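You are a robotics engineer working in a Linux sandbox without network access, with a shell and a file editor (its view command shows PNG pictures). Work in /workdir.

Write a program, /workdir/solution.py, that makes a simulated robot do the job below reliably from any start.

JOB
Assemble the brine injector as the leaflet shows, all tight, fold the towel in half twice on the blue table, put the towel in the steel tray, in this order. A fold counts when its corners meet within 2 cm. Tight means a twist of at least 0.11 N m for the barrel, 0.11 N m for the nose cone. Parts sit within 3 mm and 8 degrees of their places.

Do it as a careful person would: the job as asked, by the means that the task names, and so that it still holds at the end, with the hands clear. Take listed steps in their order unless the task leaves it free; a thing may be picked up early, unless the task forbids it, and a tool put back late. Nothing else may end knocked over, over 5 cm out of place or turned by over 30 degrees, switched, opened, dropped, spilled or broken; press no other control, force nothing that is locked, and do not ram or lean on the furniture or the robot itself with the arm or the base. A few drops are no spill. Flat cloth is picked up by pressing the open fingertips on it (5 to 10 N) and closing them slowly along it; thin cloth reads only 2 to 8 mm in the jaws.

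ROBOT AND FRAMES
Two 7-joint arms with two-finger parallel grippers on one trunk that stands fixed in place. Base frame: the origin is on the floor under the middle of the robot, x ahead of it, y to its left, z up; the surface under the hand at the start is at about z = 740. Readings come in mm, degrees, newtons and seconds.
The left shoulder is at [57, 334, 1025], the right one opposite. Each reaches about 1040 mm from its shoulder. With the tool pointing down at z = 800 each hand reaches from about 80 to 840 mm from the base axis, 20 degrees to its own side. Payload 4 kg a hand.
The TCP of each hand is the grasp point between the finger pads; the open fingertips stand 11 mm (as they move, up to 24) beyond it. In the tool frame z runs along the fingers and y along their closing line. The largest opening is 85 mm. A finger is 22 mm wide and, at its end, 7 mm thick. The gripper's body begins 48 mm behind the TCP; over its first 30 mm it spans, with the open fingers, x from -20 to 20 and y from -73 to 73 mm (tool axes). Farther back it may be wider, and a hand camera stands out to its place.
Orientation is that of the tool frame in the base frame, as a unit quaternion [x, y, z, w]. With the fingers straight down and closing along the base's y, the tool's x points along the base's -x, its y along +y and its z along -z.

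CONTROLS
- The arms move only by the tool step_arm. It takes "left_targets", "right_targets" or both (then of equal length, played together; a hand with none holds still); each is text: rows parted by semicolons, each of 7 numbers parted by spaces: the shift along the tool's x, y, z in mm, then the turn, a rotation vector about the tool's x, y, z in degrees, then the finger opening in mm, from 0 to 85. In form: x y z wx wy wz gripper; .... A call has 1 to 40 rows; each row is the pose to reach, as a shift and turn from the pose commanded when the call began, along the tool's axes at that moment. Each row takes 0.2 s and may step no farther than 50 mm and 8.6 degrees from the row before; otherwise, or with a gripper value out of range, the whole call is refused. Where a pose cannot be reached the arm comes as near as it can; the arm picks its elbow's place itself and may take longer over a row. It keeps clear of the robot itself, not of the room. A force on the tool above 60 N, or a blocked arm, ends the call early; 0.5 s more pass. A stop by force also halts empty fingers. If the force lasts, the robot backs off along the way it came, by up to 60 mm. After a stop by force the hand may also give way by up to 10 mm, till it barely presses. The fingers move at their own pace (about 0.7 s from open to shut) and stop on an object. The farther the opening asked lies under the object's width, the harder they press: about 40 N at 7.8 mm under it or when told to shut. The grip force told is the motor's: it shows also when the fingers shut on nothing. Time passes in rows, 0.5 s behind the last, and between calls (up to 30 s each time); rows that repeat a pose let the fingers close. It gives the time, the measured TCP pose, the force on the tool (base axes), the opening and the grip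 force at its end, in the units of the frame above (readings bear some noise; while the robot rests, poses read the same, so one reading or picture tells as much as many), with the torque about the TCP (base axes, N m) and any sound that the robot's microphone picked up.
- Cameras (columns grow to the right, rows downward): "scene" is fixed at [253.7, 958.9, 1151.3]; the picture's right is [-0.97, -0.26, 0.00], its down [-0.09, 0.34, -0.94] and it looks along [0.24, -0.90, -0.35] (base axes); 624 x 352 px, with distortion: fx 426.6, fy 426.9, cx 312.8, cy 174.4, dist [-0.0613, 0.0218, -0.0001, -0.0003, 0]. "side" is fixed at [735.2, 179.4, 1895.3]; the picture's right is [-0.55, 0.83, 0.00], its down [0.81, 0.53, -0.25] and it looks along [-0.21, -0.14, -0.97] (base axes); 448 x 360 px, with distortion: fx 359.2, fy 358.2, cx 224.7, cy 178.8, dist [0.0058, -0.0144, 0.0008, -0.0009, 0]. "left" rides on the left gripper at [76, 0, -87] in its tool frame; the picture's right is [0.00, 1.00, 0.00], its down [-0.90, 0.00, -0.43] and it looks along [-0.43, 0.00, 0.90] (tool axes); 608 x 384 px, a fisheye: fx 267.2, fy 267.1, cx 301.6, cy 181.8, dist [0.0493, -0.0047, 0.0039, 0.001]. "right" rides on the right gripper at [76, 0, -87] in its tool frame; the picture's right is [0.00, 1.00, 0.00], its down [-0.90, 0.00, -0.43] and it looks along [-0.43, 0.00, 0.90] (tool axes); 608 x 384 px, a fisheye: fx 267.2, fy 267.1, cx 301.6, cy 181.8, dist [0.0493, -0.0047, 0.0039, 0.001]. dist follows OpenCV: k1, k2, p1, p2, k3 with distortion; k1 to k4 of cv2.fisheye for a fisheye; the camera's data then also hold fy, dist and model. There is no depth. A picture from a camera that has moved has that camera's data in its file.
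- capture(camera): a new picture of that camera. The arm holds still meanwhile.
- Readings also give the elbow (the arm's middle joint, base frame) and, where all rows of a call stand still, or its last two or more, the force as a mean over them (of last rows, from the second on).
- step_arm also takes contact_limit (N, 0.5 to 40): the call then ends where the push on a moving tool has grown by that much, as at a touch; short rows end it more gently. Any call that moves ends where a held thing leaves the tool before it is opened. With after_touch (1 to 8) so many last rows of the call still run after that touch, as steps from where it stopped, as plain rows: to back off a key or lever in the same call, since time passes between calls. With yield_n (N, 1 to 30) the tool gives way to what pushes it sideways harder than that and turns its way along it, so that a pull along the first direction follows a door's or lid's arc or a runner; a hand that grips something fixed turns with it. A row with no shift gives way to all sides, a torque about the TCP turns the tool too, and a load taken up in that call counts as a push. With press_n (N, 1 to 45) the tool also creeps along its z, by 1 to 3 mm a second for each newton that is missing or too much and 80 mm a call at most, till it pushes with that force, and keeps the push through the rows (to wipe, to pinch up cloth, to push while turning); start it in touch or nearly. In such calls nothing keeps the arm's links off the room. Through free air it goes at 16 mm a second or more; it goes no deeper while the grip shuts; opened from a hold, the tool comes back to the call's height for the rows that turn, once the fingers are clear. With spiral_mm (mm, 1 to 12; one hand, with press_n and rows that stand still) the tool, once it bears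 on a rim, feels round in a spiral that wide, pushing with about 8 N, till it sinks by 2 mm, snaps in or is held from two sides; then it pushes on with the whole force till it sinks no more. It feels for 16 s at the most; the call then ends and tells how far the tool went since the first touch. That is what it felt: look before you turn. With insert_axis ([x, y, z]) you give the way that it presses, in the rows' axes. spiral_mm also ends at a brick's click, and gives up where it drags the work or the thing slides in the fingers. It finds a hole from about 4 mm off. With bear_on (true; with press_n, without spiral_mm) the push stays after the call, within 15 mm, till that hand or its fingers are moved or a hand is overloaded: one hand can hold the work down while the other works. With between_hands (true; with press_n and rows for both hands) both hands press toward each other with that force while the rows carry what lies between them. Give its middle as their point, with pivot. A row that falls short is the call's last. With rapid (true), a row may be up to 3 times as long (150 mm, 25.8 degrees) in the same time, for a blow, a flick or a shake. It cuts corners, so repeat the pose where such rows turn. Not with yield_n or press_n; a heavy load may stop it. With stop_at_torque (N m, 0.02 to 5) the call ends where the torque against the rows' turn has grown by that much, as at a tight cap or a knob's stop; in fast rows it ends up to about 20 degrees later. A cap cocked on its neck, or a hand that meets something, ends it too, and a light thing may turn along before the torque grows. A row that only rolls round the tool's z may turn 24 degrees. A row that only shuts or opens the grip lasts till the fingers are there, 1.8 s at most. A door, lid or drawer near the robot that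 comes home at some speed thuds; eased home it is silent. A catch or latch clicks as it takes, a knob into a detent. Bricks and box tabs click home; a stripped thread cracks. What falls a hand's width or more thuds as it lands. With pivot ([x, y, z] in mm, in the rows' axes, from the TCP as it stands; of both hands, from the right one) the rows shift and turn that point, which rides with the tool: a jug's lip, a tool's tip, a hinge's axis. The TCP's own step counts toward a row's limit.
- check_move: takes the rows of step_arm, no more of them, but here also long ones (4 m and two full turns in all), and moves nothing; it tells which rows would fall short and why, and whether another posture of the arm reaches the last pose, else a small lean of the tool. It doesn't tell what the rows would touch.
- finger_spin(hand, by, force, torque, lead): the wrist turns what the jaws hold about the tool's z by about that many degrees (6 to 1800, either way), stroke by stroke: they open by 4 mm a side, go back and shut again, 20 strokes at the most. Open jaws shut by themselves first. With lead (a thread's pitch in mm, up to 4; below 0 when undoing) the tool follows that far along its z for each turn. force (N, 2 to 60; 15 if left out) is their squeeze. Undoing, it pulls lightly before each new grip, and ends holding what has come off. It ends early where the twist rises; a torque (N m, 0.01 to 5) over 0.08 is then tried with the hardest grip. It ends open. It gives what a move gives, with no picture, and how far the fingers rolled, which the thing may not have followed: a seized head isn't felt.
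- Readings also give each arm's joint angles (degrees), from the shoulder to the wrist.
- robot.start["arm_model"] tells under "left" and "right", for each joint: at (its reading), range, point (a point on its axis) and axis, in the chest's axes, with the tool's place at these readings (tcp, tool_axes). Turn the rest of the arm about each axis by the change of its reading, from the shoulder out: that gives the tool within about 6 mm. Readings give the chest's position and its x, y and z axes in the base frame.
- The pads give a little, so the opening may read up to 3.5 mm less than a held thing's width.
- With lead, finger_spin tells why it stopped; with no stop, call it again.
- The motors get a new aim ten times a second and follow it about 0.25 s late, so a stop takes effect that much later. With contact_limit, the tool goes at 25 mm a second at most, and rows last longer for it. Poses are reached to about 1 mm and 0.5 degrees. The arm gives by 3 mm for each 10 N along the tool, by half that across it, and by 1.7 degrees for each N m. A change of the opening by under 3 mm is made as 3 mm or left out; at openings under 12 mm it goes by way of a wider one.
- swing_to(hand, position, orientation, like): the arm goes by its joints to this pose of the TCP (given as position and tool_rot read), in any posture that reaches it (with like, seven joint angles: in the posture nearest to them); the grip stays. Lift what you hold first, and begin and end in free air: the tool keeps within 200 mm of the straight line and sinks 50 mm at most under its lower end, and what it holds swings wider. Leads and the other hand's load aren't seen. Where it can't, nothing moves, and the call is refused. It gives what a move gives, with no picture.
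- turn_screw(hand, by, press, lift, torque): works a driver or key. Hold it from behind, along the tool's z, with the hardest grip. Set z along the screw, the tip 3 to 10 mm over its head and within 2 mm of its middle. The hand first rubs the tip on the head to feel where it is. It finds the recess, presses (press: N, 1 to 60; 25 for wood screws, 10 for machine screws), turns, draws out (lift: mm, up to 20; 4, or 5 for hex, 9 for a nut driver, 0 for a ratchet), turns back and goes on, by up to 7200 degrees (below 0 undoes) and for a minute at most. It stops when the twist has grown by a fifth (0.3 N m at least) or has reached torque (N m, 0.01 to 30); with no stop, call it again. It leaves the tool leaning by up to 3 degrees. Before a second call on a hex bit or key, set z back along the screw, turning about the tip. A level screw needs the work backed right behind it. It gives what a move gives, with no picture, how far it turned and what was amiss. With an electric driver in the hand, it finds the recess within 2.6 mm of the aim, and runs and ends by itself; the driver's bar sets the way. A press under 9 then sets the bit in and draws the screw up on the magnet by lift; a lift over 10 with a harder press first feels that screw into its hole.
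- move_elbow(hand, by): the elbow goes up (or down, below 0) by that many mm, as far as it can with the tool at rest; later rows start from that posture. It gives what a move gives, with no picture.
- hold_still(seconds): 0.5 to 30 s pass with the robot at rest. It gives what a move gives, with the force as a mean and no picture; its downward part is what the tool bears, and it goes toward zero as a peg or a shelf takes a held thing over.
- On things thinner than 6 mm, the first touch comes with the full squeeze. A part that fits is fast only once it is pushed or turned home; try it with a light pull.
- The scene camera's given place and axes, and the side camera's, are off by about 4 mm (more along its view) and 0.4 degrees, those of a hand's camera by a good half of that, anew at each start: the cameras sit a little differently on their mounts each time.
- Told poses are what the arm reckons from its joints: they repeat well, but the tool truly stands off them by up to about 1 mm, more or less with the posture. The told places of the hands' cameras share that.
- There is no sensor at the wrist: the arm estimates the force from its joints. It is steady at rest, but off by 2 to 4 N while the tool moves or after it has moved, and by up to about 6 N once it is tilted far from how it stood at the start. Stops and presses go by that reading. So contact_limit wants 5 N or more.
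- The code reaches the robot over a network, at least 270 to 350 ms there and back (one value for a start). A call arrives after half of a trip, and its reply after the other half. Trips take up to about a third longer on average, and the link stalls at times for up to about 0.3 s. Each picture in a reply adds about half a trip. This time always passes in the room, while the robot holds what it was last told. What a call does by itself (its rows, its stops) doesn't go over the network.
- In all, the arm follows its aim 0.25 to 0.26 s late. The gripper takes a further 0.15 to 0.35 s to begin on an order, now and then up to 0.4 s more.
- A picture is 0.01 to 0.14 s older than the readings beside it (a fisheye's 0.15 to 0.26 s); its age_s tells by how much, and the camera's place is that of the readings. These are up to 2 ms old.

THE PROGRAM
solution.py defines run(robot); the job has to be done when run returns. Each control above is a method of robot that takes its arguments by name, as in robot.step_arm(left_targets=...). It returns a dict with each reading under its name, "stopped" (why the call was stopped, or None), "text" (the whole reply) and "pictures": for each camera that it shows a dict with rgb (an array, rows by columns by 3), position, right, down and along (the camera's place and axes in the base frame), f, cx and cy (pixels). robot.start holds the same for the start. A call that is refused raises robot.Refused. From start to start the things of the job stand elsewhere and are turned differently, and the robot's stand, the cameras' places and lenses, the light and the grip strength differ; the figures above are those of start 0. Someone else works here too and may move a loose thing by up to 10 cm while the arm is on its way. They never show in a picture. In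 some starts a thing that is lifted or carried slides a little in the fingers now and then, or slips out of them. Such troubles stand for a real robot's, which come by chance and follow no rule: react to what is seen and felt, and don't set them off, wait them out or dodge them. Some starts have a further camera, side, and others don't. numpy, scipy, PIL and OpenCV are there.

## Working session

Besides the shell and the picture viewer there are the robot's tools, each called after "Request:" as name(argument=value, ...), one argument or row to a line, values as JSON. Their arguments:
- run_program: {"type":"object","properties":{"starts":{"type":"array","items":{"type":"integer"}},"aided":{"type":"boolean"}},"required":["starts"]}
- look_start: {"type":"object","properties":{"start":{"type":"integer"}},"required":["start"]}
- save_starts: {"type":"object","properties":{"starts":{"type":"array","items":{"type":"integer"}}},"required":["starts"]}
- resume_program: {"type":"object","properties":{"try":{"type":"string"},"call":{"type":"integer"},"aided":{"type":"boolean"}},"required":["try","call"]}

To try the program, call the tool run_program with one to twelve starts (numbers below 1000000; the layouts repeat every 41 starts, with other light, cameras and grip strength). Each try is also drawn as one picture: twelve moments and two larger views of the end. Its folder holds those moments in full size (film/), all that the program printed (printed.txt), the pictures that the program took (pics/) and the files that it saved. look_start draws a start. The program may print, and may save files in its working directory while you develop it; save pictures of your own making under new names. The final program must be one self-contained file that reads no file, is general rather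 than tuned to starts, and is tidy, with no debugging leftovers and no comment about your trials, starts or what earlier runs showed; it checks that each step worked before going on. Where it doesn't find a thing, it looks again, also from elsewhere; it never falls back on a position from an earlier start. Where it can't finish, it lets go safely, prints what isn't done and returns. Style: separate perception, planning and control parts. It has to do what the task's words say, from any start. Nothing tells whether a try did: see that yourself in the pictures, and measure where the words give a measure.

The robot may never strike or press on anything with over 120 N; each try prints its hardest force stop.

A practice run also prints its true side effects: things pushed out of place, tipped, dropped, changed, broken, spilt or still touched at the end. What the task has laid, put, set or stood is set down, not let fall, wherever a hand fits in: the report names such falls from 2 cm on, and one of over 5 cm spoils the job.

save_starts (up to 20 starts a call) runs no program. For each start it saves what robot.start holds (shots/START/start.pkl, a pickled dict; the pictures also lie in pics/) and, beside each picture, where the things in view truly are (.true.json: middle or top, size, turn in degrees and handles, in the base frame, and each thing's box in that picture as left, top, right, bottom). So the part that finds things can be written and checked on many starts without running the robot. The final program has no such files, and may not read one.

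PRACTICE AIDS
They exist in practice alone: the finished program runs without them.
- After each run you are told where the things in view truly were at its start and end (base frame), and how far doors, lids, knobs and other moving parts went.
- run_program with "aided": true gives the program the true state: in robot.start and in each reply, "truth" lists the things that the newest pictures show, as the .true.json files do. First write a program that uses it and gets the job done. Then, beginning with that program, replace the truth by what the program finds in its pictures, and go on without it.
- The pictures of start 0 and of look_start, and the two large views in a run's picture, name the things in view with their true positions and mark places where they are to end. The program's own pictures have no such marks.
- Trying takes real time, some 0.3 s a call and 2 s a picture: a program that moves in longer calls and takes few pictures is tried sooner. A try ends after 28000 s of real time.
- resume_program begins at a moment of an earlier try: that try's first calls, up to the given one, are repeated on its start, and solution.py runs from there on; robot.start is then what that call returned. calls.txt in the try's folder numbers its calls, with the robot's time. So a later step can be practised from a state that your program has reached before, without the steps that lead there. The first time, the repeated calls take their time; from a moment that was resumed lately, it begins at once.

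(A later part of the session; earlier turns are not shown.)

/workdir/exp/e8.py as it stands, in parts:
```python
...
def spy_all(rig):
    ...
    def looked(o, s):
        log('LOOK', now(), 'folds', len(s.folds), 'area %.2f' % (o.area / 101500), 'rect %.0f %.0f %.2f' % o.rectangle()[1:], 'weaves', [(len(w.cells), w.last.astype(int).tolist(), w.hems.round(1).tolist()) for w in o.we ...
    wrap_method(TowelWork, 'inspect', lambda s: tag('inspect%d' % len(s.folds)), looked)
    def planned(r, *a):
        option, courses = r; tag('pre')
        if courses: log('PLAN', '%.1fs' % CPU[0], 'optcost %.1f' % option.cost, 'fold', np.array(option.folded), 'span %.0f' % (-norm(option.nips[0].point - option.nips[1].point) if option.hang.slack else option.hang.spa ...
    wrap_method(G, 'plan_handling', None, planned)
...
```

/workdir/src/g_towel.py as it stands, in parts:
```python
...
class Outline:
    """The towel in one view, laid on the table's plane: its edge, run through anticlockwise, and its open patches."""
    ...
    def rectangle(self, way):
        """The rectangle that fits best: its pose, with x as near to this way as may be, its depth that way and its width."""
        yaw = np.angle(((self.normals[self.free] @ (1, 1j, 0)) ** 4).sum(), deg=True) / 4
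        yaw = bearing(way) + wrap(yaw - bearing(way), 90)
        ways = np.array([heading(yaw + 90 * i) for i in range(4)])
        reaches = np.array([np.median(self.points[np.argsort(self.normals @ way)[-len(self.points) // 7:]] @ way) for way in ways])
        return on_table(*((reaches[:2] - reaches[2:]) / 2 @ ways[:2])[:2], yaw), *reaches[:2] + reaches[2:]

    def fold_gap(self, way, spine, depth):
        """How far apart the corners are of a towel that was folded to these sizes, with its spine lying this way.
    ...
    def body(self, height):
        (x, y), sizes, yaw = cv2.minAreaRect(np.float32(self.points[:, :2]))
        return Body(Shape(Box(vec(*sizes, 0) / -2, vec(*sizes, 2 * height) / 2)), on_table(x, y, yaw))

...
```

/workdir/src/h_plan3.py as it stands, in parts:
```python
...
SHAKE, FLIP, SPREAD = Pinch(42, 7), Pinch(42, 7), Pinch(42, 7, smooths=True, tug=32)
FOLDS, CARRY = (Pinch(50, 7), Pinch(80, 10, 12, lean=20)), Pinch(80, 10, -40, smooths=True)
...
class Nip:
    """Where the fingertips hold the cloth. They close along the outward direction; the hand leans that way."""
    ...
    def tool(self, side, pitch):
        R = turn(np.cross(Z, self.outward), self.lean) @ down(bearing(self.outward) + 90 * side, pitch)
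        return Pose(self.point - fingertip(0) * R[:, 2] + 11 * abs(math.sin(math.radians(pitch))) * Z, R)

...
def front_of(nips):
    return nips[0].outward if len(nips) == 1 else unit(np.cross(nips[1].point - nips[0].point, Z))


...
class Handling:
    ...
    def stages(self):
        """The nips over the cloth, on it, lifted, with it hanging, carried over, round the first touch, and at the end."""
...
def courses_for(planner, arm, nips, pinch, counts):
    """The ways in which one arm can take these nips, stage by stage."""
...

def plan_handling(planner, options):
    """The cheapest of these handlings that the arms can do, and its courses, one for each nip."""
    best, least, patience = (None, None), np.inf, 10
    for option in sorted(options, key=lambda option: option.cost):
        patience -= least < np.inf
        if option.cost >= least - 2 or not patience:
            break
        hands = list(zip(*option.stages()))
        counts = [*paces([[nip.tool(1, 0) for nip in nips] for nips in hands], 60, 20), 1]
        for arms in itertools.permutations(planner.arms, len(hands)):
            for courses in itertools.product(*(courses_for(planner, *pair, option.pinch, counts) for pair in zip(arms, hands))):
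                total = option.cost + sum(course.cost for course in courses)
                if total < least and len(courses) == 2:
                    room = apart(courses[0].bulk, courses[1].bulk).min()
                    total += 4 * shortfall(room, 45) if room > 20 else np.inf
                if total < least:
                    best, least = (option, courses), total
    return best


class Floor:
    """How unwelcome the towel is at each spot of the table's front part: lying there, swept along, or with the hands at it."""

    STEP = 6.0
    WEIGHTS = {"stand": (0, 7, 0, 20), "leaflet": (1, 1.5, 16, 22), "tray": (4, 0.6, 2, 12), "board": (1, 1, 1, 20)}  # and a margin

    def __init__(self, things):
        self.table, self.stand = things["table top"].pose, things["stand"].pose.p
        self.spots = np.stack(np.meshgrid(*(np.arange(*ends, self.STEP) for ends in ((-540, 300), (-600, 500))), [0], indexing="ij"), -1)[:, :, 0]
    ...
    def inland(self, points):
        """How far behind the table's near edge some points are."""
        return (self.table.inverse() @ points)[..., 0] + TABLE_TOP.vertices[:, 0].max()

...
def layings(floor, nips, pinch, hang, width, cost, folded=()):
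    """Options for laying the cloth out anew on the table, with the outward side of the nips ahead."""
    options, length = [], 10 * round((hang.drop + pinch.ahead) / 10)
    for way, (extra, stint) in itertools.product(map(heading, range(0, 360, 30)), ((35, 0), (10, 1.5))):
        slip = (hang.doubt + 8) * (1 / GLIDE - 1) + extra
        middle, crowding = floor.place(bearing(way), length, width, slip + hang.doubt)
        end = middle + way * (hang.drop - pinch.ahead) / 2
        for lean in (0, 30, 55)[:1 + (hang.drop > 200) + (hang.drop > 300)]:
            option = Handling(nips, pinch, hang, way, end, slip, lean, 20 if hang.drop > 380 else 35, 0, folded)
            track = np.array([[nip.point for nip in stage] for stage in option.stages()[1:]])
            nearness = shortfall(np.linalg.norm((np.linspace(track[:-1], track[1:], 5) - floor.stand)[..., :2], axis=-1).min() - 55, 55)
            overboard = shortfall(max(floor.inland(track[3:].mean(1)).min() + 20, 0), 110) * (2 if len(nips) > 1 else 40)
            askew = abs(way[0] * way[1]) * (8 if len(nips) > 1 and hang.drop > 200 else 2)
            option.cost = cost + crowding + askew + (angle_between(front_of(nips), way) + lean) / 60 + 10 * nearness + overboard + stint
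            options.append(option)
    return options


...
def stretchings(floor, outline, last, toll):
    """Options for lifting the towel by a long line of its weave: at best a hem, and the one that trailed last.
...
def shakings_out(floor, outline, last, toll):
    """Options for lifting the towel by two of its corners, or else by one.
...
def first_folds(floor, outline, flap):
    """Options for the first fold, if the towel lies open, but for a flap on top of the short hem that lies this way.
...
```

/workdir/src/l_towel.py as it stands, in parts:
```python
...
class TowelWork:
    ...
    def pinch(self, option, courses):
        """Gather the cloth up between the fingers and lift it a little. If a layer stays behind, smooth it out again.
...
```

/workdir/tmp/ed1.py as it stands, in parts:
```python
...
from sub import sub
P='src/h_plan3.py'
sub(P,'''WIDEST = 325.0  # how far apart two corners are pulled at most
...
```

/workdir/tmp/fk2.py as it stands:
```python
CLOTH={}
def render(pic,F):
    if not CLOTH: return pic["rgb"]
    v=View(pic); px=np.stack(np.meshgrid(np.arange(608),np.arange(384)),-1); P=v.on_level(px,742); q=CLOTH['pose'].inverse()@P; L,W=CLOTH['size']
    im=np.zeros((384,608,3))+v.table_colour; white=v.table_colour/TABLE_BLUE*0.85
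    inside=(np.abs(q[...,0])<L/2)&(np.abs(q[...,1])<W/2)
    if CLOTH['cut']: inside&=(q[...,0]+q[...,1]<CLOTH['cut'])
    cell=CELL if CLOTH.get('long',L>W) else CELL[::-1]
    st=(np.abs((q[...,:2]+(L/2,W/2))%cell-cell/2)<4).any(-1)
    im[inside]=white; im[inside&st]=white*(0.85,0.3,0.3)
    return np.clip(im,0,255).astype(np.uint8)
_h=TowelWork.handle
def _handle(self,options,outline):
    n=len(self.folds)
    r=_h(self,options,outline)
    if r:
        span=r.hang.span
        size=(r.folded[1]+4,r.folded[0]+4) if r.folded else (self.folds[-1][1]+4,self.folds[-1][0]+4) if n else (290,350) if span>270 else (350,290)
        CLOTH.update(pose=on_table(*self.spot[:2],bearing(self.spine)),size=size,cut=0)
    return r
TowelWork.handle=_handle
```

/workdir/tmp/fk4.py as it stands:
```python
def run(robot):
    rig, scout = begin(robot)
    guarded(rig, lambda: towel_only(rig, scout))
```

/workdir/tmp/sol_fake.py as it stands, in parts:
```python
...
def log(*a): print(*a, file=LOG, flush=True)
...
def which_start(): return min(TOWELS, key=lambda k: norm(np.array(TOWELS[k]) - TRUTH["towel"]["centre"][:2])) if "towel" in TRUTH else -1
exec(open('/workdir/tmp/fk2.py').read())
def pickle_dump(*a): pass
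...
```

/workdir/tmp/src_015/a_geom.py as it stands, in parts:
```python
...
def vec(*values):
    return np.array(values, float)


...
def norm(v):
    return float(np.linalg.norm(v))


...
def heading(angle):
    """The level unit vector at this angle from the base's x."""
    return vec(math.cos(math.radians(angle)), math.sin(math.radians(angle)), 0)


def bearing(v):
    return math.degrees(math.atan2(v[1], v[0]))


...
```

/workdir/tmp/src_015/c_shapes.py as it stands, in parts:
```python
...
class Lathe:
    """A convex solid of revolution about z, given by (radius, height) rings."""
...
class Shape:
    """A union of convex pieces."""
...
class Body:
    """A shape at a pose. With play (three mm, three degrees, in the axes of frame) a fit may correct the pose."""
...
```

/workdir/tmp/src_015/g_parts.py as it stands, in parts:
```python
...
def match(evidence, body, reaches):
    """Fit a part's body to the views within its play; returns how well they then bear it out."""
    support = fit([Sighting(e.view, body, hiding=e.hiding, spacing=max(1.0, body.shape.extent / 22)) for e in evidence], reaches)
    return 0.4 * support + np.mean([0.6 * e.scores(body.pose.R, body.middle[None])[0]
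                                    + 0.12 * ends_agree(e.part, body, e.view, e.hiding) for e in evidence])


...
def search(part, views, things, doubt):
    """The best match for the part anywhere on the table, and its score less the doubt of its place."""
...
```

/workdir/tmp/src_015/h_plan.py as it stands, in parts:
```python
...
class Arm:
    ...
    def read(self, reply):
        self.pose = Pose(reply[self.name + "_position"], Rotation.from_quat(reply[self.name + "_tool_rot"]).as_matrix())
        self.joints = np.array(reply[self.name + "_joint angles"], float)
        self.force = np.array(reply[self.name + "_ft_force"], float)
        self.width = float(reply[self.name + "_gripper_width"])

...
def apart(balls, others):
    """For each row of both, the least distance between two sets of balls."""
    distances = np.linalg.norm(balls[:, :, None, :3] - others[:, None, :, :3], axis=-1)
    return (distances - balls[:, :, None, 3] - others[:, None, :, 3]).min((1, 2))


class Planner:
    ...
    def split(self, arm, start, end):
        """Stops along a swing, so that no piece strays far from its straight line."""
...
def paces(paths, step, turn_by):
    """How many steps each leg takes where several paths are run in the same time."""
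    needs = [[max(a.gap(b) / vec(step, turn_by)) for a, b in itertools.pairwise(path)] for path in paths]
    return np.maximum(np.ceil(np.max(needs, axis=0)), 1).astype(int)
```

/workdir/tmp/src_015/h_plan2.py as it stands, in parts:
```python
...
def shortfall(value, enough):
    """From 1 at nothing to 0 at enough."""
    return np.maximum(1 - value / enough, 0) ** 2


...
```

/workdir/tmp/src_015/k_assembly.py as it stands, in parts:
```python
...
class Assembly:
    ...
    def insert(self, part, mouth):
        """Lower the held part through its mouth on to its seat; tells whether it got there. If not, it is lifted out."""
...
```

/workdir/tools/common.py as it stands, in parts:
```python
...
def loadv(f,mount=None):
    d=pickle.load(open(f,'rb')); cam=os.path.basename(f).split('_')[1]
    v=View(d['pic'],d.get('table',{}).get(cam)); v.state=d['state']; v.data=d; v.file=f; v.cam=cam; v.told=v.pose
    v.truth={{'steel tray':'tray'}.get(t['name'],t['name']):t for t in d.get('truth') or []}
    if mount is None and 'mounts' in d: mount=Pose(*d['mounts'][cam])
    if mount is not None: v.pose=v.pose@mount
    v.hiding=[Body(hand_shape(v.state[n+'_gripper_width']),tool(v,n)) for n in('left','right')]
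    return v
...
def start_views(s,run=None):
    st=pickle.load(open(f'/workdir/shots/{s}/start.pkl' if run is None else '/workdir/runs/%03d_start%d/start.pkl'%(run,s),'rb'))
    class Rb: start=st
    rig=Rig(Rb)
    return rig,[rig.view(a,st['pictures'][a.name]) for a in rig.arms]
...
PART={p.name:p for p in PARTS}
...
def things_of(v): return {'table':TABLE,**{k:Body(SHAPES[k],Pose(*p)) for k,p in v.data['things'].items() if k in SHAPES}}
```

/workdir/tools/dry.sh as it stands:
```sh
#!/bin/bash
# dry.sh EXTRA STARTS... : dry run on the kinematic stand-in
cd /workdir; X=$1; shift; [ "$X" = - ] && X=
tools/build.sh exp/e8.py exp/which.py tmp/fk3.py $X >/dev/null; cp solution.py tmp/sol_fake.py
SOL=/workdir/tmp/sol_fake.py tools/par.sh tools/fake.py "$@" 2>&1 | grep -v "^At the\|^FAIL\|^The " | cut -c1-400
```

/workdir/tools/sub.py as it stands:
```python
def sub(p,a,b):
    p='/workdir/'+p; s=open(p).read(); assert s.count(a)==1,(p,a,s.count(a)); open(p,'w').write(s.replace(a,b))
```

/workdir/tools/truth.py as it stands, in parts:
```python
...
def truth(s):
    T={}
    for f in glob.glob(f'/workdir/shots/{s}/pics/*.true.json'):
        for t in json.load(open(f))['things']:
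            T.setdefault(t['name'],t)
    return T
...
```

```bash
cd /workdir; python - <<'E'
import sys; sys.path.insert(0,'tools')
from sub import sub
sub('exp/e8.py',"""'rect %.0f %.0f %.2f' % o.rectangle()[1:],""","""'rect %.0f %.0f %.0f' % (*o.rectangle(s.spine)[1:], o.fold_gap(s.spine, *s.folds[-1]) if s.folds else 0),""")
sub('exp/e8.py',"""'lean %.0f' % option.lean, 'front""","""'lean %.0f' % option.lean, {id(FLIP): 'FLIP', id(SPREAD): 'SPREAD', id(CARRY): 'CARRY'}.get(id(option.pinch), '-'), 'front""")
sub('tmp/fk2.py',"""    if CLOTH['cut']:""","""    inside&=q[...,0]<L/2-CLOTH.get('trim',0)
    if CLOTH['cut']:""")
sub('tmp/fk2.py',"""size=size,cut=0)""","""size=size,cut=0,trim=50*(r.pinch is FLIP or r.pinch is SHAKE))""")
E
tools/dry.sh tmp/fk4.py 2 7 5 12 22 38; for s in 2 7 5 12 22 38; do echo == $s; grep -E "^(LOOK|PLAN|PRINT|FAIL|SPYERR|END|Trace|[A-Za-z]*Error)" tmp/fake/$s/log.txt | sed -E 's/ own .*//; s/ nips .*//' | cut -c1-230; done
```

```text
7 sim 192 cpu 9.4 swings 0 set()
2 sim 896 cpu 46.9 swings 0 {'Failure: the towel could not be folded and stowed', 'PRINT FAIL Failure: the towel could not be folded and stowed'}
12 sim 188 cpu 13.7 swings 0 set()
22 sim 187 cpu 11.9 swings 0 set()
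38 sim 187 cpu 13.2 swings 0 set()
5 sim 443 cpu 296.8 swings 1 set()
== 2
LOOK t=9 folds 0 area 0.22 rect 100 138 0 weaves [(6, [3, 3], [[0.5, 0.1], [0.0, 0.4]])]
PLAN 2.7s optcost 46.3 fold [] span 0 drop 380 lean 0 - front -61 way 90 [('right', 1.3, [570.0, -181.0, 764.0], 0)]
LOOK t=45 folds 0 area 0.80 rect 300 276 0 weaves [(49, [7, 7], [[1.0, 0.6], [0.7, 0.9]])]
PLAN 1.0s optcost 18.3 fold [] span 266 drop 252 lean 0 SPREAD front 0 way 0 [('right', 1.3, [581.0, -227.0, 764.0], 0), ('left', 0.5, [580.0, 38.0, 764.0], 0)]
LOOK t=81 folds 0 area 0.88 rect 325 290 0 weaves [(47, [7, 7], [[0.0, 0.6], [0.8, 0.9]])]
PLAN 0.3s optcost 18.0 fold [] span 267 drop 252 lean 30 SPREAD front 90 way 0 [('right', 0.7, [634.0, 30.0, 764.0], 0), ('left', 1.0, [368.0, 30.0, 764.0], 0)]
LOOK t=118 folds 0 area 0.88 rect 325 290 0 weaves [(47, [7, 7], [[0.0, 0.6], [0.8, 0.9]])]
PLAN 0.3s optcost 23.0 fold [] span 267 drop 252 lean 30 SPREAD front 90 way 0 [('right', 0.6, [634.0, 30.0, 764.0], 0), ('left', 1.0, [368.0, 30.0, 764.0], 0)]
LOOK t=155 folds 0 area 0.88 rect 325 290 0 weaves [(47, [7, 7], [[0.0, 0.6], [0.8, 0.9]])]
PLAN 0.3s optcost 28.0 fold [] span 267 drop 252 lean 30 SPREAD front 90 way 0 [('right', 0.6, [634.0, 30.0, 764.0], 0), ('left', 1.0, [368.0, 30.0, 764.0], 0)]
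LOOK t=192 folds 0 area 0.88 rect 325 290 0 weaves [(47, [7, 7], [[0.0, 0.6], [0.9, 0.8]])]
PLAN 0.3s optcost 32.9 fold [] span 267 drop 252 lean 30 SPREAD front 90 way 0 [('right', 0.6, [634.0, 30.0, 764.0], 0), ('left', 1.0, [368.0, 30.0, 764.0], 0)]
LOOK t=230 folds 0 area 0.88 rect 325 290 0 weaves [(47, [7, 7], [[0.0, 0.6], [0.9, 0.8]])]
PLAN 0.3s optcost 37.9 fold [] span 267 drop 252 lean 30 SPREAD front 90 way 0 [('right', 0.6, [634.0, 30.0, 764.0], 0), ('left', 1.0, [368.0, 30.0, 764.0], 0)]
LOOK t=267 folds 0 area 0.88 rect 325 290 0 weaves [(47, [7, 7], [[0.0, 0.6], [0.8, 0.9]])]
PLAN 1.1s optcost 43.0 fold [] span 267 drop 252 lean 30 SPREAD front 90 way 0 [('right', 0.6, [634.0, 30.0, 764.0], 0), ('left', 1.0, [368.0, 30.0, 764.0], 0)]
LOOK t=304 folds 0 area 0.88 rect 325 290 0 weaves [(47, [7, 7], [[0.0, 0.6], [0.9, 0.8]])]
PLAN 2.4s optcost 47.7 fold [] span 267 drop 252 lean 0 SPREAD front 90 way 0 [('right', 1.8, [634.0, 30.0, 764.0], 0), ('left', 1.0, [368.0, 30.0, 764.0], 0)]
LOOK t=341 folds 0 area 0.88 rect 325 290 0 weaves [(47, [7, 7], [[0.0, 0.6], [0.9, 0.8]])]
PLAN 3.0s optcost 50.6 fold [] span 0 drop 380 lean 0 - front 46 way 90 [('right', 0.4, [613.0, 13.0, 764.0], 0)]
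LOOK t=375 folds 0 area 0.80 rect 300 276 0 weaves [(49, [7, 7], [[1.0, 0.6], [0.7, 0.9]])]
PLAN 1.0s optcost 18.6 fold [] span 267 drop 252 lean 0 SPREAD front 0 way 0 [('right', 1.5, [581.0, -228.0, 764.0], 0), ('left', 0.6, [580.0, 38.0, 764.0], 0)]
LOOK t=411 folds 0 area 0.88 rect 325 290 0 weaves [(47, [7, 7], [[0.0, 0.6], [0.9, 0.8]])]
PLAN 0.3s optcost 19.1 fold [] span 267 drop 252 lean 0 SPREAD front 90 way 0 [('right', 1.0, [634.0, 30.0, 764.0], 0), ('left', 1.0, [368.0, 30.0, 764.0], 0)]
LOOK t=448 folds 0 area 0.88 rect 325 290 0 weaves [(47, [7, 7], [[0.0, 0.6], [0.9, 0.8]])]
PLAN 0.3s optcost 24.0 fold [] span 267 drop 252 lean 0 SPREAD front 90 way 0 [('right', 1.9, [634.0, 30.0, 764.0], 0), ('left', 1.0, [368.0, 30.0, 764.0], 0)]
LOOK t=486 folds 0 area 0.88 rect 325 290 0 weaves [(47, [7, 7], [[0.0, 0.6], [0.8, 0.9]])]
PLAN 0.4s optcost 30.3 fold [] span 267 drop 252 lean 30 SPREAD front 90 way 0 [('right', 0.6, [634.0, 30.0, 764.0], 0), ('left', 1.0, [368.0, 30.0, 764.0], 0)]
LOOK t=522 folds 0 area 0.88 rect 325 290 0 weaves [(47, [7, 7], [[0.0, 0.6], [0.9, 0.8]])]
PLAN 0.2s optcost 34.2 fold [] span 267 drop 252 lean 0 SPREAD front 90 way 0 [('right', 1.0, [634.0, 30.0, 764.0], 0), ('left', 1.0, [368.0, 30.0, 764.0], 0)]
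LOOK t=559 folds 0 area 0.88 rect 325 290 0 weaves [(47, [7, 7], [[0.0, 0.6], [0.9, 0.8]])]
PLAN 0.3s optcost 38.9 fold [] span 267 drop 252 lean 30 SPREAD front 90 way 0 [('right', 0.7, [634.0, 30.0, 764.0], 0), ('left', 1.0, [368.0, 30.0, 764.0], 0)]
LOOK t=596 folds 0 area 0.88 rect 325 290 0 weaves [(47, [7, 7], [[0.0, 0.6], [0.9, 0.8]])]
PLAN 0.9s optcost 44.0 fold [] span 267 drop 252 lean 0 SPREAD front 90 way 0 [('right', 1.8, [634.0, 30.0, 764.0], 0), ('left', 1.0, [368.0, 30.0, 764.0], 0)]
LOOK t=634 folds 0 area 0.88 rect 325 290 0 weaves [(47, [7, 7], [[0.0, 0.6], [0.9, 0.8]])]
PLAN 1.9s optcost 49.6 fold [] span 267 drop 252 lean 30 SPREAD front 90 way 0 [('right', 0.6, [634.0, 30.0, 764.0], 0), ('left', 0.9, [368.0, 30.0, 764.0], 0)]
LOOK t=670 folds 0 area 0.88 rect 325 290 0 weaves [(47, [7, 7], [[0.0, 0.6], [0.8, 0.9]])]
PLAN 2.0s optcost 50.5 fold [] span 0 drop 380 lean 0 - front 45 way 90 [('right', 0.3, [613.0, 13.0, 764.0], 0)]
LOOK t=704 folds 0 area 0.80 rect 300 276 0 weaves [(49, [7, 7], [[1.0, 0.6], [0.7, 0.9]])]
PLAN 0.8s optcost 19.5 fold [] span 266 drop 252 lean 0 SPREAD front 0 way 0 [('right', 1.3, [581.0, -227.0, 764.0], 0), ('left', 0.4, [580.0, 38.0, 764.0], 0)]
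LOOK t=741 folds 0 area 0.88 rect 325 290 0 weaves [(47, [7, 7], [[0.0, 0.6], [0.9, 0.8]])]
PLAN 1.0s optcost 21.4 fold [] span 267 drop 252 lean 0 SPREAD front 90 way 0 [('right', 1.0, [634.0, 30.0, 764.0], 0), ('left', 1.0, [368.0, 30.0, 764.0], 0)]
LOOK t=778 folds 0 area 0.88 rect 325 290 0 weaves [(47, [7, 7], [[0.0, 0.6], [0.9, 0.8]])]
PLAN 0.2s optcost 23.6 fold [] span 267 drop 252 lean 0 SPREAD front 90 way 0 [('right', 1.9, [634.0, 30.0, 764.0], 0), ('left', 1.0, [368.0, 30.0, 764.0], 0)]
LOOK t=815 folds 0 area 0.88 rect 325 290 0 weaves [(47, [7, 7], [[0.0, 0.6], [0.9, 0.8]])]
PLAN 0.3s optcost 30.2 fold [] span 267 drop 252 lean 0 SPREAD front 90 way 0 [('right', 1.0, [634.0, 30.0, 764.0], 0), ('left', 1.0, [368.0, 30.0, 764.0], 0)]
LOOK t=852 folds 0 area 0.88 rect 325 290 0 weaves [(47, [7, 7], [[0.0, 0.6], [0.9, 0.8]])]
PLAN 0.7s optcost 35.2 fold [] span 267 drop 252 lean 0 SPREAD front 90 way 0 [('right', 1.9, [634.0, 30.0, 764.0], 0), ('left', 1.0, [368.0, 30.0, 764.0], 0)]
FAIL Traceback (most recent call last):
PRINT FAIL Failure: the towel could not be folded and stowed
END t=896 cpu 46
== 7
LOOK t=8 folds 0 area 0.05 rect 62 62 0 weaves []
PLAN 0.1s optcost 47.6 fold [] span 0 drop 380 lean 0 - front 124 way 90 [('right', 1.3, [530.0, 95.0, 766.0], 14)]
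LOOK t=42 folds 0 area 0.78 rect 300 270 0 weaves [(48, [7, 7], [[0.9, 0.6], [0.6, 0.9]])]
PLAN 1.3s optcost 16.6 fold [] span 213 drop 313 lean 0 SPREAD front -90 way 0 [('right', 4.5, [415.0, -75.0, 766.0], 14), ('left', 0.8, [632.0, -74.0, 764.0], 0)]
LOOK t=84 folds 0 area 0.99 rect 350 290 0 weaves [(56, [8, 7], [[0.8, 0.8], [1.0, 1.0]])]
PLAN 0.6s optcost -22.9 fold [290. 175.] span 254 drop 155 lean 0 - front 0 way 0 [('right', 0.5, [557.0, -95.0, 764.0], 0), ('left', 0.2, [557.0, 159.0, 764.0], 0)]
LOOK t=112 folds 1 area 0.51 rect 178 295 14 weaves [(25, [7, 4], [[0.6, 0.0], [0.9, 0.8]])]
PLAN 1.0s optcost 0.0 fold [175. 145.] span 139 drop 110 lean 0 - front 90 way 90 [('left', 1.6, [638.0, 37.0, 766.0], 14), ('right', 3.0, [494.0, 37.0, 767.0], 26)]
LOOK t=150 folds 2 area 0.26 rect 149 180 12 weaves [(12, [4, 3], [[0.0, 0.5], [0.6, 0.6]])]
PLAN 0.1s optcost 0.4 fold [] span 0 drop 61 lean 0 CARRY front 90 way 65 [('right', 2.3, [537.0, 76.0, 764.0], 0)]
LOOK t=192 folds 2 area 0.24 rect 148 179 12 weaves [(12, [4, 3], [[0.0, 0.5], [0.6, 0.6]])]
END t=192 cpu 10
== 5
LOOK t=8 folds 0 area 0.05 rect 63 63 0 weaves []
PLAN 0.1s optcost 42.1 fold [] span 0 drop 380 lean 0 - front 51 way 90 [('right', 0.4, [533.0, -100.0, 764.0], 0)]
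LOOK t=42 folds 0 area 0.76 rect 300 270 0 weaves [(44, [7, 7], [[0.9, 0.5], [0.5, 0.9]])]
PLAN 37.9s optcost 48.6 fold [] span 0 drop 380 lean 0 - front -53 way 90 [('right', 4.2, [452.0, -265.0, 764.0], 0)]
LOOK t=79 folds 0 area 0.76 rect 300 270 0 weaves [(44, [7, 7], [[0.9, 0.5], [0.5, 0.9]])]
PLAN 39.8s optcost 48.6 fold [] span 0 drop 380 lean 0 - front -53 way 90 [('right', 4.2, [452.0, -265.0, 764.0], 0)]
LOOK t=115 folds 0 area 0.76 rect 300 270 0 weaves [(44, [7, 7], [[0.9, 0.5], [0.5, 0.9]])]
PLAN 43.5s optcost 52.6 fold [] span 0 drop 380 lean 0 - front -53 way 90 [('right', 4.1, [452.0, -265.0, 764.0], 0)]
LOOK t=151 folds 0 area 0.76 rect 300 270 0 weaves [(44, [7, 7], [[0.9, 0.5], [0.5, 0.9]])]
PLAN 46.8s optcost 56.6 fold [] span 0 drop 380 lean 0 - front -53 way 90 [('right', 4.2, [452.0, -265.0, 764.0], 0)]
LOOK t=188 folds 0 area 0.76 rect 300 270 0 weaves [(46, [7, 7], [[0.9, 0.3], [0.6, 0.9]])]
PLAN 48.6s optcost 60.6 fold [] span 0 drop 380 lean 0 - front -53 way 90 [('right', 4.1, [452.0, -265.0, 764.0], 0)]
LOOK t=224 folds 0 area 0.76 rect 300 270 0 weaves [(44, [7, 7], [[0.9, 0.5], [0.5, 0.9]])]
PLAN 50.1s optcost 64.6 fold [] span 0 drop 380 lean 0 - front -53 way 90 [('right', 4.2, [452.0, -265.0, 764.0], 0)]
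LOOK t=261 folds 0 area 0.76 rect 300 270 0 weaves [(45, [7, 7], [[1.0, 0.3], [0.6, 0.9]])]
PLAN 6.6s optcost 26.7 fold [] span 266 drop 252 lean 30 SPREAD front 180 way 180 [('left', 2.9, [242.0, -19.0, 766.0], 14), ('right', 5.2, [242.0, -279.0, 767.0], 26)]
LOOK t=298 folds 0 area 0.87 rect 325 290 0 weaves [(45, [7, 7], [[0.0, 1.0], [0.9, 0.8]])]
PLAN 7.4s optcost 14.9 fold [] span 249 drop 308 lean 30 SPREAD front 0 way 0 [('right', 1.3, [529.0, -243.0, 764.0], 0), ('left', 0.6, [528.0, 5.0, 764.0], 0)]
LOOK t=335 folds 0 area 0.99 rect 350 290 0 weaves [(52, [8, 7], [[1.0, 0.9], [1.0, 0.9]])]
PLAN 0.7s optcost -10.0 fold [290. 175.] span 254 drop 155 lean 0 - front -180 way -120 [('left', 0.6, [447.0, 13.0, 764.0], 0), ('right', 1.1, [447.0, -241.0, 764.0], 0)]
LOOK t=364 folds 1 area 0.49 rect 178 295 14 weaves [(23, [7, 4], [[0.6, 0.0], [0.8, 0.8]])]
PLAN 1.3s optcost 1.2 fold [175. 145.] span 139 drop 110 lean 0 - front 150 way 150 [('left', 2.9, [438.0, -54.0, 766.0], 14), ('right', 2.5, [366.0, -179.0, 764.0], 0)]
LOOK t=405 folds 2 area 0.24 rect 148 180 12 weaves [(10, [4, 3], [[0.0, 0.2], [0.4, 0.6]])]
PLAN 0.1s optcost 2.2 fold [] span 0 drop 60 lean 0 CARRY front 150 way 69 [('right', 2.5, [353.0, -95.0, 764.0], 0)]
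LOOK t=443 folds 2 area 0.24 rect 148 179 12 weaves [(12, [4, 3], [[0.0, 0.5], [0.6, 0.6]])]
END t=443 cpu 296
== 12
LOOK t=9 folds 0 area 0.22 rect 129 139 0 weaves [(6, [3, 3], [[0.5, 0.1], [0.0, 0.4]])]
PLAN 2.8s optcost 27.8 fold [] span -136 drop 305 lean 30 - front -12 way 0 [('right', 3.9, [417.0, -203.0, 766.0], 14), ('left', 1.0, [450.0, -66.0, 764.0], 0)]
LOOK t=50 folds 0 area 0.82 rect 241 350 0 weaves [(48, [8, 6], [[0.9, 0.9], [1.0, 0.1]])]
PLAN 1.1s optcost 3.3 fold [] span 307 drop 247 lean 30 SPREAD front 180 way 180 [('left', 0.5, [360.0, -18.0, 764.0], 0), ('right', 3.8, [359.0, -313.0, 767.0], 26)]
LOOK t=85 folds 0 area 0.98 rect 290 350 0 weaves [(54, [8, 7], [[0.9, 1.0], [1.0, 1.0]])]
PLAN 0.8s optcost -19.3 fold [290. 175.] span 254 drop 155 lean 0 - front 90 way 60 [('right', 0.4, [488.0, -128.0, 764.0], 0), ('left', 0.7, [234.0, -128.0, 764.0], 0)]
LOOK t=115 folds 1 area 0.51 rect 178 295 14 weaves [(25, [7, 4], [[0.0, 0.6], [0.9, 0.8]])]
PLAN 1.4s optcost 1.2 fold [175. 145.] span 139 drop 110 lean 0 - front -30 way -30 [('right', 0.8, [399.0, -177.0, 764.0], 0), ('left', 2.7, [472.0, -51.0, 766.0], 14)]
LOOK t=153 folds 2 area 0.26 rect 148 180 12 weaves [(12, [4, 3], [[0.5, 0.0], [0.6, 0.6]])]
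PLAN 0.1s optcost 1.0 fold [] span 0 drop 60 lean 0 CARRY front -30 way -88 [('right', 2.6, [433.0, -130.0, 764.0], 0)]
LOOK t=188 folds 2 area 0.24 rect 146 179 15 weaves [(12, [4, 3], [[0.5, 0.0], [0.6, 0.6]])]
END t=188 cpu 14
== 22
LOOK t=8 folds 0 area 0.22 rect 120 139 0 weaves [(6, [3, 3], [[0.1, 0.5], [0.0, 0.4]])]
PLAN 0.8s optcost 27.2 fold [] span -136 drop 305 lean 30 - front -2 way 0 [('right', 2.0, [643.0, -195.0, 766.0], 14), ('left', 1.3, [646.0, -53.0, 766.0], 14)]
LOOK t=50 folds 0 area 0.82 rect 241 350 0 weaves [(48, [8, 6], [[0.9, 0.9], [1.0, 0.1]])]
PLAN 1.4s optcost 13.1 fold [] span 307 drop 247 lean 30 SPREAD front 180 way 180 [('left', 0.3, [470.0, 48.0, 764.0], 0), ('right', 0.6, [469.0, -258.0, 764.0], 0)]
LOOK t=85 folds 0 area 0.99 rect 290 350 0 weaves [(56, [8, 7], [[1.0, 1.0], [0.8, 1.0]])]
PLAN 1.0s optcost -22.5 fold [290. 175.] span 254 drop 155 lean 0 - front 90 way 60 [('right', 1.2, [654.0, -116.0, 766.0], 14), ('left', 1.4, [400.0, -116.0, 766.0], 14)]
LOOK t=115 folds 1 area 0.51 rect 178 295 14 weaves [(25, [7, 4], [[0.0, 0.6], [0.9, 0.8]])]
PLAN 1.2s optcost 0.5 fold [175. 145.] span 139 drop 110 lean 0 - front 150 way 180 [('left', 4.8, [590.0, -17.0, 767.0], 26), ('right', 0.7, [515.0, -147.0, 764.0], 0)]
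LOOK t=151 folds 2 area 0.26 rect 148 180 12 weaves [(12, [4, 3], [[0.0, 0.5], [0.6, 0.6]])]
PLAN 0.1s optcost 1.2 fold [] span 0 drop 60 lean 0 CARRY front -180 way -105 [('right', 2.5, [506.0, -105.0, 764.0], 0)]
LOOK t=187 folds 2 area 0.24 rect 148 179 12 weaves [(12, [4, 3], [[0.5, 0.0], [0.6, 0.6]])]
END t=187 cpu 12
== 38
LOOK t=8 folds 0 area 0.22 rect 139 129 0 weaves [(6, [3, 3], [[0.5, 0.1], [0.4, 0.0]])]
PLAN 3.0s optcost 30.2 fold [] span -137 drop 305 lean 30 - front 49 way 0 [('right', 1.3, [521.0, -236.0, 766.0], 14), ('left', 1.4, [411.0, -145.0, 766.0], 14)]
LOOK t=48 folds 0 area 0.82 rect 241 350 0 weaves [(48, [8, 6], [[0.9, 0.8], [1.0, 0.1]])]
PLAN 1.2s optcost 9.2 fold [] span 307 drop 247 lean 30 SPREAD front 180 way 180 [('left', 0.4, [438.0, 72.0, 764.0], 0), ('right', 1.4, [437.0, -234.0, 764.0], 0)]
LOOK t=83 folds 0 area 0.99 rect 290 350 0 weaves [(56, [8, 7], [[1.0, 1.0], [0.8, 1.0]])]
PLAN 0.6s optcost -23.4 fold [290. 175.] span 252 drop 155 lean 0 - front 90 way 60 [('right', 0.6, [608.0, -134.0, 764.0], 0), ('left', 1.6, [350.0, -134.0, 766.0], 14)]
LOOK t=112 folds 1 area 0.51 rect 178 295 14 weaves [(25, [7, 4], [[0.0, 0.6], [0.9, 0.8]])]
PLAN 1.2s optcost 0.5 fold [175. 145.] span 139 drop 110 lean 0 - front 150 way 180 [('left', 5.3, [558.0, -11.0, 767.0], 26), ('right', 0.5, [483.0, -141.0, 764.0], 0)]
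LOOK t=149 folds 2 area 0.26 rect 148 180 12 weaves [(12, [4, 3], [[0.0, 0.5], [0.6, 0.6]])]
PLAN 0.1s optcost 1.2 fold [] span 0 drop 60 lean 0 CARRY front -180 way 109 [('right', 2.4, [492.0, -81.0, 764.0], 0)]
LOOK t=187 folds 2 area 0.24 rect 148 179 12 weaves [(11, [4, 3], [[0.0, 0.5], [0.6, 0.4]])]
END t=187 cpu 13
```

```bash
cd /workdir; python - <<'E'
import sys; sys.path.insert(0,'tools')
from sub import sub
P='src/h_plan3.py'
s=open(P).read()
a=s.index('def plan_handling'); b=s.index('class Floor')
s=s[:a]+'''def share_out(planner, stages, pinch, bound=np.inf):
    """The cheapest way, if below the bound, for the arms to take the nips through these stages: its cost, and a course for each nip."""
    hands, best = list(zip(*stages)), None
    counts = [*paces([[nip.tool(1, 0) for nip in nips] for nips in hands], 60, 20), 1]
    for arms in itertools.permutations(planner.arms, len(hands)):
        for courses in itertools.product(*(courses_for(planner, *pair, pinch, counts) for pair in zip(arms, hands))):
            cost = sum(course.cost for course in courses)
            if cost < bound and len(courses) == 2:
                room = apart(courses[0].bulk, courses[1].bulk).min()
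                cost += 4 * shortfall(room, 45) if room > 20 else np.inf
            if cost < bound:
                best, bound = courses, cost
    return bound, best


def plan_handling(planner, options):
    """The cheapest of these handlings that the arms can do, and its courses."""
    best, least, patience, pickups = (None, None), np.inf, 10, {}
    for option in sorted(options, key=lambda option: option.cost):
        if id(option.nips) not in pickups:
            pickups[id(option.nips)] = share_out(planner, option.stages()[:3], option.pinch)[0]
        if option.cost >= least - 2 or not patience:
            break
        if option.cost + pickups[id(option.nips)] < least:
            patience -= least < np.inf
            cost, courses = share_out(planner, option.stages(), option.pinch, least - option.cost)
            if courses:
                best, least = (option, courses), option.cost + cost
    return best


'''+s[b:]
open(P,'w').write(s)
sub(P,'''        end = middle + way * (hang.drop - pinch.ahead) / 2
''','''        end = middle + way * (hang.drop - pinch.ahead) / 2
        tail = end - hang.drop * way
        crowding += 0 if folded else (max(-170 - tail[1], 0) * abs(way[1]) + max(tail[0] - 640, 0)) / 12  # out of one arm's reach
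''')
sub('tmp/fk2.py',"""(290,350) if span>270 else (350,290)""","""(290,350) if span>255 else (350,290)""")
E
cat > tmp/op.py <<'E'
import sys; sys.path.insert(0,'tools')
from common import *
import re,ast
run,s=map(int,sys.argv[1].split(':'))
rig,_=start_views(s,run); floor=None; last=[]; f=None; out=[]
for l in open('runs/%03d_start%d/log.txt'%(run,s)):
    m=re.search(r'(v\d+_\w+_inspect\d.pkl)',l)
    if m: f='runs/%03d_start%d/'%(run,s)+m[1]
    if l.startswith('PLAN'): way=heading(float(re.search(r'way (\S+)',l)[1]))
    if l.startswith('DRAW 5 True'): pend=True
    m=re.match(r'  #\d+ step_arm t=\S+ (.*?)(\{| rows)',l)
    if m and locals().get('pend'):
        pend=False; last=[Nip(vec(float(x),float(y),740),way) for x,y in re.findall(r'[lr] \[ *(\S+) +(\S+) ',m[1])]
    if not l.startswith('LOOK') or 'folds 0' not in l: continue
    v=loadv(f)
    if 'towel' not in v.truth: continue
    t=v.truth['towel']; rig.things.update({k:b for k,b in things_of(v).items() if k not in PART})
    rig.things['injector']=Body(Shape(Lathe((22,70),(22,240))),rig.things['stand'].pose)
    for a in rig.arms: a.read(v.state)
    floor=floor or Floor(rig.things); o=Outline(v,rig.things,vec(*t['centre'][:2],740)); rig.things['towel']=o.body(45)
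    t0=time.time(); groups=first_folds(floor,o,np.zeros(3)),stretchings(floor,o,last,0),shakings_out(floor,o,last,0); t1=time.time()
    opt,c=plan_handling(rig.planner,sum(groups,[])); C=np.array(t['own_corners'])
    def mn(g): return '%.0f'%min([x.cost for x in g],default=99)
    out.append(' '.join(map(str,(s,re.search(r't=\d+',l)[0],'a%.2f'%(o.area/101500),'fold',mn(groups[0]),'hem',mn(groups[1]),'pair',mn([x for x in groups[2] if x.hang.slack]),'one',mn([x for x in groups[2] if not x.hang.slack]),'->',
      *(opt and ('%.0f'%opt.cost,'fold%d'%opt.folded[0] if opt.folded else 'pair' if opt.hang.slack else ('FLIP' if opt.pinch is FLIP else 'hem' if opt.pinch is SPREAD else 'over')+'%d'%opt.hang.span if opt.hang.span else 'one','front %.0f way %.0f lean %d'%(bearing(front_of(opt.nips)),bearing(opt.way),opt.lean),*['%s%d'%('ABCD'[np.linalg.norm((C-n.point)[:,:2],axis=1).argmin()],np.linalg.norm((C-n.point)[:,:2],axis=1).min()) for n in opt.nips],[round(k.cost) for k in c],'tail %.0f'%floor.inland(opt.end-opt.hang.drop*opt.way)) or ['NONE']),'cpu %.0f'%(time.time()-t0)))))
print('\n'.join(out))
E
time tools/par.sh tmp/op.py 15:2 15:22 15:32 15:40 15:7 15:38 15:18 15:23 15:81
```

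```text
22 t=32 a0.31 fold 99 hem 99 pair 21 one 47 -> 37 pair front 84 way 0 lean 0 B74 D46 [2, 2] tail 13 cpu 10
22 t=84 a0.44 fold 99 hem 32 pair 27 one 47 -> 27 pair front 52 way 0 lean 0 B29 A34 [1, 1] tail 13 cpu 1
22 t=125 a0.45 fold 99 hem 37 pair 29 one 48 -> 29 pair front 52 way 0 lean 0 B18 A24 [1, 1] tail 13 cpu 1
22 t=173 a0.88 fold 99 hem 19 pair 24 one 47 -> 25 over249 front 8 way 0 lean 0 A36 D35 [1, 1] tail 11 cpu 4
22 t=217 a0.90 fold 134 hem 19 pair 27 one 48 -> 25 hem214 front 91 way 0 lean 0 D30 A35 [1, 2] tail -11 cpu 3
22 t=255 a0.93 fold 85 hem 9 pair 22 one 48 -> 16 hem305 front -179 way 180 lean 30 A35 B27 [2, 0] tail 300 cpu 2
22 t=298 a0.96 fold 101 hem 1 pair 27 one 48 -> 2 FLIP250 front -89 way 0 lean 30 A35 D24 [1, 2] tail 11 cpu 1
22 t=336 a0.98 fold 81 hem 1 pair 21 one 47 -> 1 FLIP252 front -91 way 0 lean 0 A34 D32 [2, 2] tail 11 cpu 1
22 t=387 a1.03 fold -25 hem -0 pair 19 one 46 -> -23 fold290 front -89 way -90 lean 0 A173 D174 [1, 1] tail 170 cpu 1
22 t=475 a0.72 fold 99 hem 23 pair 33 one 47 -> 23 hem248 front -83 way 0 lean 0 B38 C20 [1, 0] tail 15 cpu 1
2 t=28 a0.30 fold 99 hem 99 pair 32 one 48 -> 48 one front -51 way -90 lean 0 B60 [2] tail 122 cpu 10
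2 t=80 a0.43 fold 99 hem 44 pair 39 one 48 -> 48 one front -164 way -90 lean 0 A29 [1] tail 122 cpu 9
2 t=130 a0.80 fold 99 hem 29 pair 34 one 50 -> 30 hem249 front 171 way 90 lean 30 C96 A94 [2, 6] tail 158 cpu 3
2 t=174 a0.53 fold 99 hem 9 pair 42 one 49 -> 19 over252 front 3 way 0 lean 0 B41 C61 [1, 0] tail 5 cpu 3
2 t=228 a0.54 fold 99 hem 68 pair 43 one 48 -> 44 pair front 25 way 90 lean 55 B46 C25 [5, 4] tail 176 cpu 4
2 t=272 a0.60 fold 99 hem 73 pair 42 one 50 -> 50 one front 106 way -90 lean 0 D54 [2] tail 122 cpu 3
2 t=321 a0.64 fold 99 hem 58 pair 42 one 47 -> 47 one front -83 way -90 lean 0 B61 [2] tail 122 cpu 5
2 t=376 a0.50 fold 99 hem 54 pair 50 one 54 -> 54 one front 46 way -90 lean 0 D61 [2] tail 122 cpu 3
2 t=455 a0.47 fold 99 hem 58 pair 35 one 48 -> 40 pair front 49 way 90 lean 55 D47 B46 [5, 4] tail 176 cpu 4
32 t=28 a0.31 fold 99 hem 99 pair 27 one 50 -> 27 pair front 44 way 0 lean 0 B44 D42 [0, 2] tail 25 cpu 1
32 t=83 a0.48 fold 99 hem 40 pair 25 one 49 -> 27 pair front -30 way 0 lean 0 A14 D35 [1, 1] tail 25 cpu 3
32 t=145 a0.65 fold 99 hem 24 pair 30 one 50 -> 25 hem266 front 100 way 90 lean 30 C22 D35 [3, 3] tail 188 cpu 3
32 t=197 a0.94 fold 134 hem -2 pair 19 one 49 -> -2 FLIP249 front -1 way 0 lean 0 A37 D29 [0, 1] tail 17 cpu 1
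32 t=241 a0.99 fold 125 hem 0 pair 19 one 49 -> 7 hem308 front -1 way 0 lean 0 C38 D32 [1, 0] tail 46 cpu 2
32 t=291 a0.94 fold 99 hem 10 pair 28 one 51 -> 13 hem307 front -179 way 180 lean 30 A36 B20 [0, 1] tail 306 cpu 2
32 t=330 a0.99 fold 99 hem 18 pair 36 one 57 -> 20 hem309 front -1 way 0 lean 0 C44 D51 [1, 0] tail 46 cpu 1
32 t=373 a0.84 fold 99 hem 11 pair 29 one 51 -> 14 hem309 front -179 way 180 lean 30 A36 B23 [0, 1] tail 306 cpu 2
32 t=422 a0.96 fold 102 hem 18 pair 40 one 55 -> 25 hem311 front -1 way 0 lean 0 C44 D44 [1, 0] tail 100 cpu 2
32 t=457 a0.95 fold 99 hem 21 pair 41 one 55 -> 21 hem311 front -3 way 0 lean 0 C32 D30 [1, 0] tail 46 cpu 1
40 t=28 a0.30 fold 99 hem 99 pair 22 one 51 -> 22 pair front 92 way 0 lean 0 A33 D44 [2, 1] tail 19 cpu 1
40 t=86 a0.57 fold 99 hem 19 pair 27 one 50 -> 27 pair front 73 way 0 lean 0 A32 C46 [2, 1] tail 19 cpu 3
40 t=151 a0.22 fold 99 hem 99 pair 37 one 53 -> 43 pair front -36 way 0 lean 0 B50 D22 [4, 4] tail 19 cpu 4
40 t=214 a0.39 fold 99 hem 99 pair 21 one 52 -> 28 pair front 59 way 0 lean 0 B46 A45 [1, 3] tail 19 cpu 3
40 t=279 a0.51 fold 99 hem 23 pair 28 one 55 -> 28 pair front -48 way 0 lean 0 C31 A43 [2, 3] tail 19 cpu 3
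40 t=336 a0.97 fold 108 hem -1 pair 17 one 49 -> -1 FLIP248 front 90 way 0 lean 0 B38 C38 [0, 2] tail 17 cpu 1
40 t=382 a0.95 fold 88 hem 3 pair 22 one 50 -> 11 FLIP248 front 92 way 60 lean 0 B37 C37 [3, 3] tail 112 cpu 5
40 t=421 a1.00 fold -6 hem -0 pair 18 one 50 -> -4 fold290 front 89 way 60 lean 0 B175 D169 [0, 1] tail 131 cpu 1
7 t=32 a0.33 fold 99 hem 99 pair 35 one 50 -> 36 pair front 51 way 0 lean 30 B40 D45 [1, 4] tail 19 cpu 2
7 t=116 a0.53 fold 99 hem 38 pair 17 one 47 -> 22 pair front 51 way 0 lean 0 D46 A44 [2, 0] tail 19 cpu 4
7 t=161 a0.54 fold 99 hem 20 pair 17 one 47 -> 23 pair front 55 way 0 lean 30 D46 A43 [1, 1] tail 19 cpu 6
7 t=201 a0.56 fold 99 hem 33 pair 17 one 47 -> 23 pair front 63 way 0 lean 30 D45 A42 [1, 1] tail 19 cpu 3
7 t=237 a0.56 fold 99 hem 21 pair 19 one 48 -> 21 hem211 front -114 way 0 lean 0 A34 D34 [7, 5] tail 1 cpu 3
7 t=309 a0.99 fold -9 hem 10 pair 23 one 48 -> -7 fold290 front 1 way 0 lean 0 B172 C172 [0, 0] tail 104 cpu 1
7 t=428 a0.28 fold 99 hem 68 pair 30 one 50 -> 31 pair front 15 way 0 lean 0 C7 B130 [3, 0] tail 19 cpu 3
38 t=27 a0.34 fold 99 hem 99 pair 27 one 46 -> 27 pair front 52 way 0 lean 30 B30 D46 [0, 2] tail 43 cpu 1
38 t=73 a0.42 fold 99 hem 26 pair 24 one 44 -> 24 pair front 61 way 0 lean 0 B40 A33 [1, 1] tail 43 cpu 2
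38 t=127 a0.71 fold 99 hem 17 pair 31 one 46 -> 28 over268 front -66 way 0 lean 0 D39 C34 [1, 0] tail 99 cpu 5
38 t=165 a0.72 fold 99 hem 16 pair 32 one 46 -> 28 over266 front -64 way 0 lean 0 D38 C33 [1, 1] tail 99 cpu 4
38 t=215 a0.88 fold 99 hem -1 pair 17 one 45 -> 9 hem248 front -3 way 0 lean 0 B29 C34 [1, 0] tail 15 cpu 7
38 t=260 a0.97 fold 379 hem -4 pair 19 one 44 -> -4 FLIP250 front 1 way 0 lean 0 A35 D36 [1, 1] tail 47 cpu 1
38 t=318 a1.04 fold -19 hem 0 pair 17 one 45 -> -17 fold290 front 1 way 60 lean 0 A173 D172 [1, 1] tail 155 cpu 1
38 t=413 a0.34 fold 99 hem 28 pair 35 one 49 -> 29 hem253 front -88 way 0 lean 30 D36 A28 [0, 0] tail 15 cpu 1
38 t=457 a0.55 fold 99 hem 19 pair 22 one 48 -> 21 hem248 front 0 way 0 lean 0 C42 A70 [0, 1] tail 57 cpu 1
18 t=27 a0.27 fold 99 hem 99 pair 29 one 48 -> 32 pair front 52 way 0 lean 30 B42 D44 [2, 2] tail 25 cpu 3
18 t=82 a0.40 fold 99 hem 45 pair 23 one 44 -> 24 pair front -42 way 0 lean 30 A31 D89 [1, 2] tail 25 cpu 4
18 t=120 a0.40 fold 99 hem 56 pair 24 one 45 -> 26 pair front -44 way 0 lean 30 A27 D87 [1, 1] tail 25 cpu 2
18 t=171 a0.58 fold 99 hem 29 pair 18 one 44 -> 24 pair front -25 way 0 lean 0 B46 A54 [1, 1] tail 25 cpu 4
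18 t=263 a0.27 fold 99 hem 99 pair 33 one 49 -> 49 one front -90 way -90 lean 30 C43 [3] tail 128 cpu 1
18 t=281 a0.27 fold 99 hem 99 pair 33 one 49 -> 49 one front -84 way -90 lean 30 C47 [3] tail 128 cpu 1
18 t=332 a0.49 fold 99 hem 51 pair 40 one 52 -> 41 pair front -9 way 0 lean 30 B48 D26 [1, 1] tail 25 cpu 2
18 t=373 a0.42 fold 99 hem 40 pair 18 one 44 -> 18 pair front -25 way 0 lean 30 B43 D45 [1, 1] tail 25 cpu 2
18 t=424 a0.49 fold 99 hem 26 pair 26 one 47 -> 30 pair front -60 way 0 lean 30 A46 D12 [0, 2] tail 25 cpu 3
81 t=27 a0.30 fold 99 hem 99 pair 23 one 51 -> 23 pair front 92 way 0 lean 0 A35 D47 [2, 1] tail 25 cpu 1
81 t=89 a0.55 fold 99 hem 32 pair 27 one 52 -> 27 pair front -49 way 0 lean 0 C49 D49 [2, 1] tail 25 cpu 2
81 t=126 a0.57 fold 99 hem 2 pair 26 one 52 -> 2 FLIP248 front 43 way 0 lean 0 B31 C34 [3, 1] tail 17 cpu 2
81 t=185 a0.91 fold 99 hem -1 pair 24 one 52 -> -1 FLIP248 front -5 way 0 lean 0 A36 D31 [0, 0] tail 17 cpu 1
81 t=232 a0.89 fold 99 hem -2 pair 22 one 51 -> -2 FLIP248 front -3 way 0 lean 0 A36 D32 [0, 0] tail 17 cpu 1
81 t=277 a0.83 fold 99 hem 9 pair 34 one 52 -> 14 hem305 front -86 way 180 lean 30 A36 B37 [3, 3] tail 306 cpu 2
81 t=322 a0.91 fold 99 hem 5 pair 26 one 51 -> 5 FLIP248 front -91 way 0 lean 0 A37 D29 [2, 1] tail 17 cpu 1
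81 t=368 a0.96 fold 23 hem -2 pair 24 one 51 -> -2 FLIP249 front -2 way 0 lean 0 C35 B34 [0, 0] tail 17 cpu 1
81 t=406 a0.97 fold -12 hem -0 pair 25 one 52 -> -10 fold290 front -5 way 0 lean 0 C173 B156 [0, 0] tail 104 cpu 1
23 t=31 a0.31 fold 99 hem 99 pair 30 one 48 -> 33 pair front -112 way 0 lean 0 D45 C37 [5, 1] tail 37 cpu 4
23 t=83 a0.53 fold 99 hem 51 pair 23 one 51 -> 23 pair front 18 way 0 lean 0 A46 D45 [2, 1] tail 37 cpu 1
23 t=143 a0.99 fold 19 hem -2 pair 25 one 49 -> -2 FLIP252 front 1 way 0 lean 0 B31 C36 [1, 0] tail 35 cpu 1
23 t=191 a0.99 fold 67 hem 2 pair 25 one 51 -> 2 FLIP248 front 2 way 0 lean 0 B31 C34 [1, 1] tail 35 cpu 1
23 t=268 a1.04 fold 2 hem 0 pair 25 one 49 -> 0 FLIP250 front -1 way 0 lean 0 B33 C35 [1, 0] tail 35 cpu 1
23 t=408 a0.28 fold 99 hem 69 pair 36 one 52 -> 36 pair front 22 way 0 lean 30 C101 D193 [2, 1] tail 37 cpu 2
23 t=436 a0.27 fold 99 hem 69 pair 36 one 54 -> 38 pair front -49 way 0 lean 30 D122 A106 [3, 1] tail 37 cpu 2
23 t=462 a0.27 fold 99 hem 69 pair 38 one 55 -> 38 pair front -49 way 0 lean 30 D118 A106 [3, 1] tail 37 cpu 2
real	1m48.198s
user	3m27.763s
sys	0m2.811s
```

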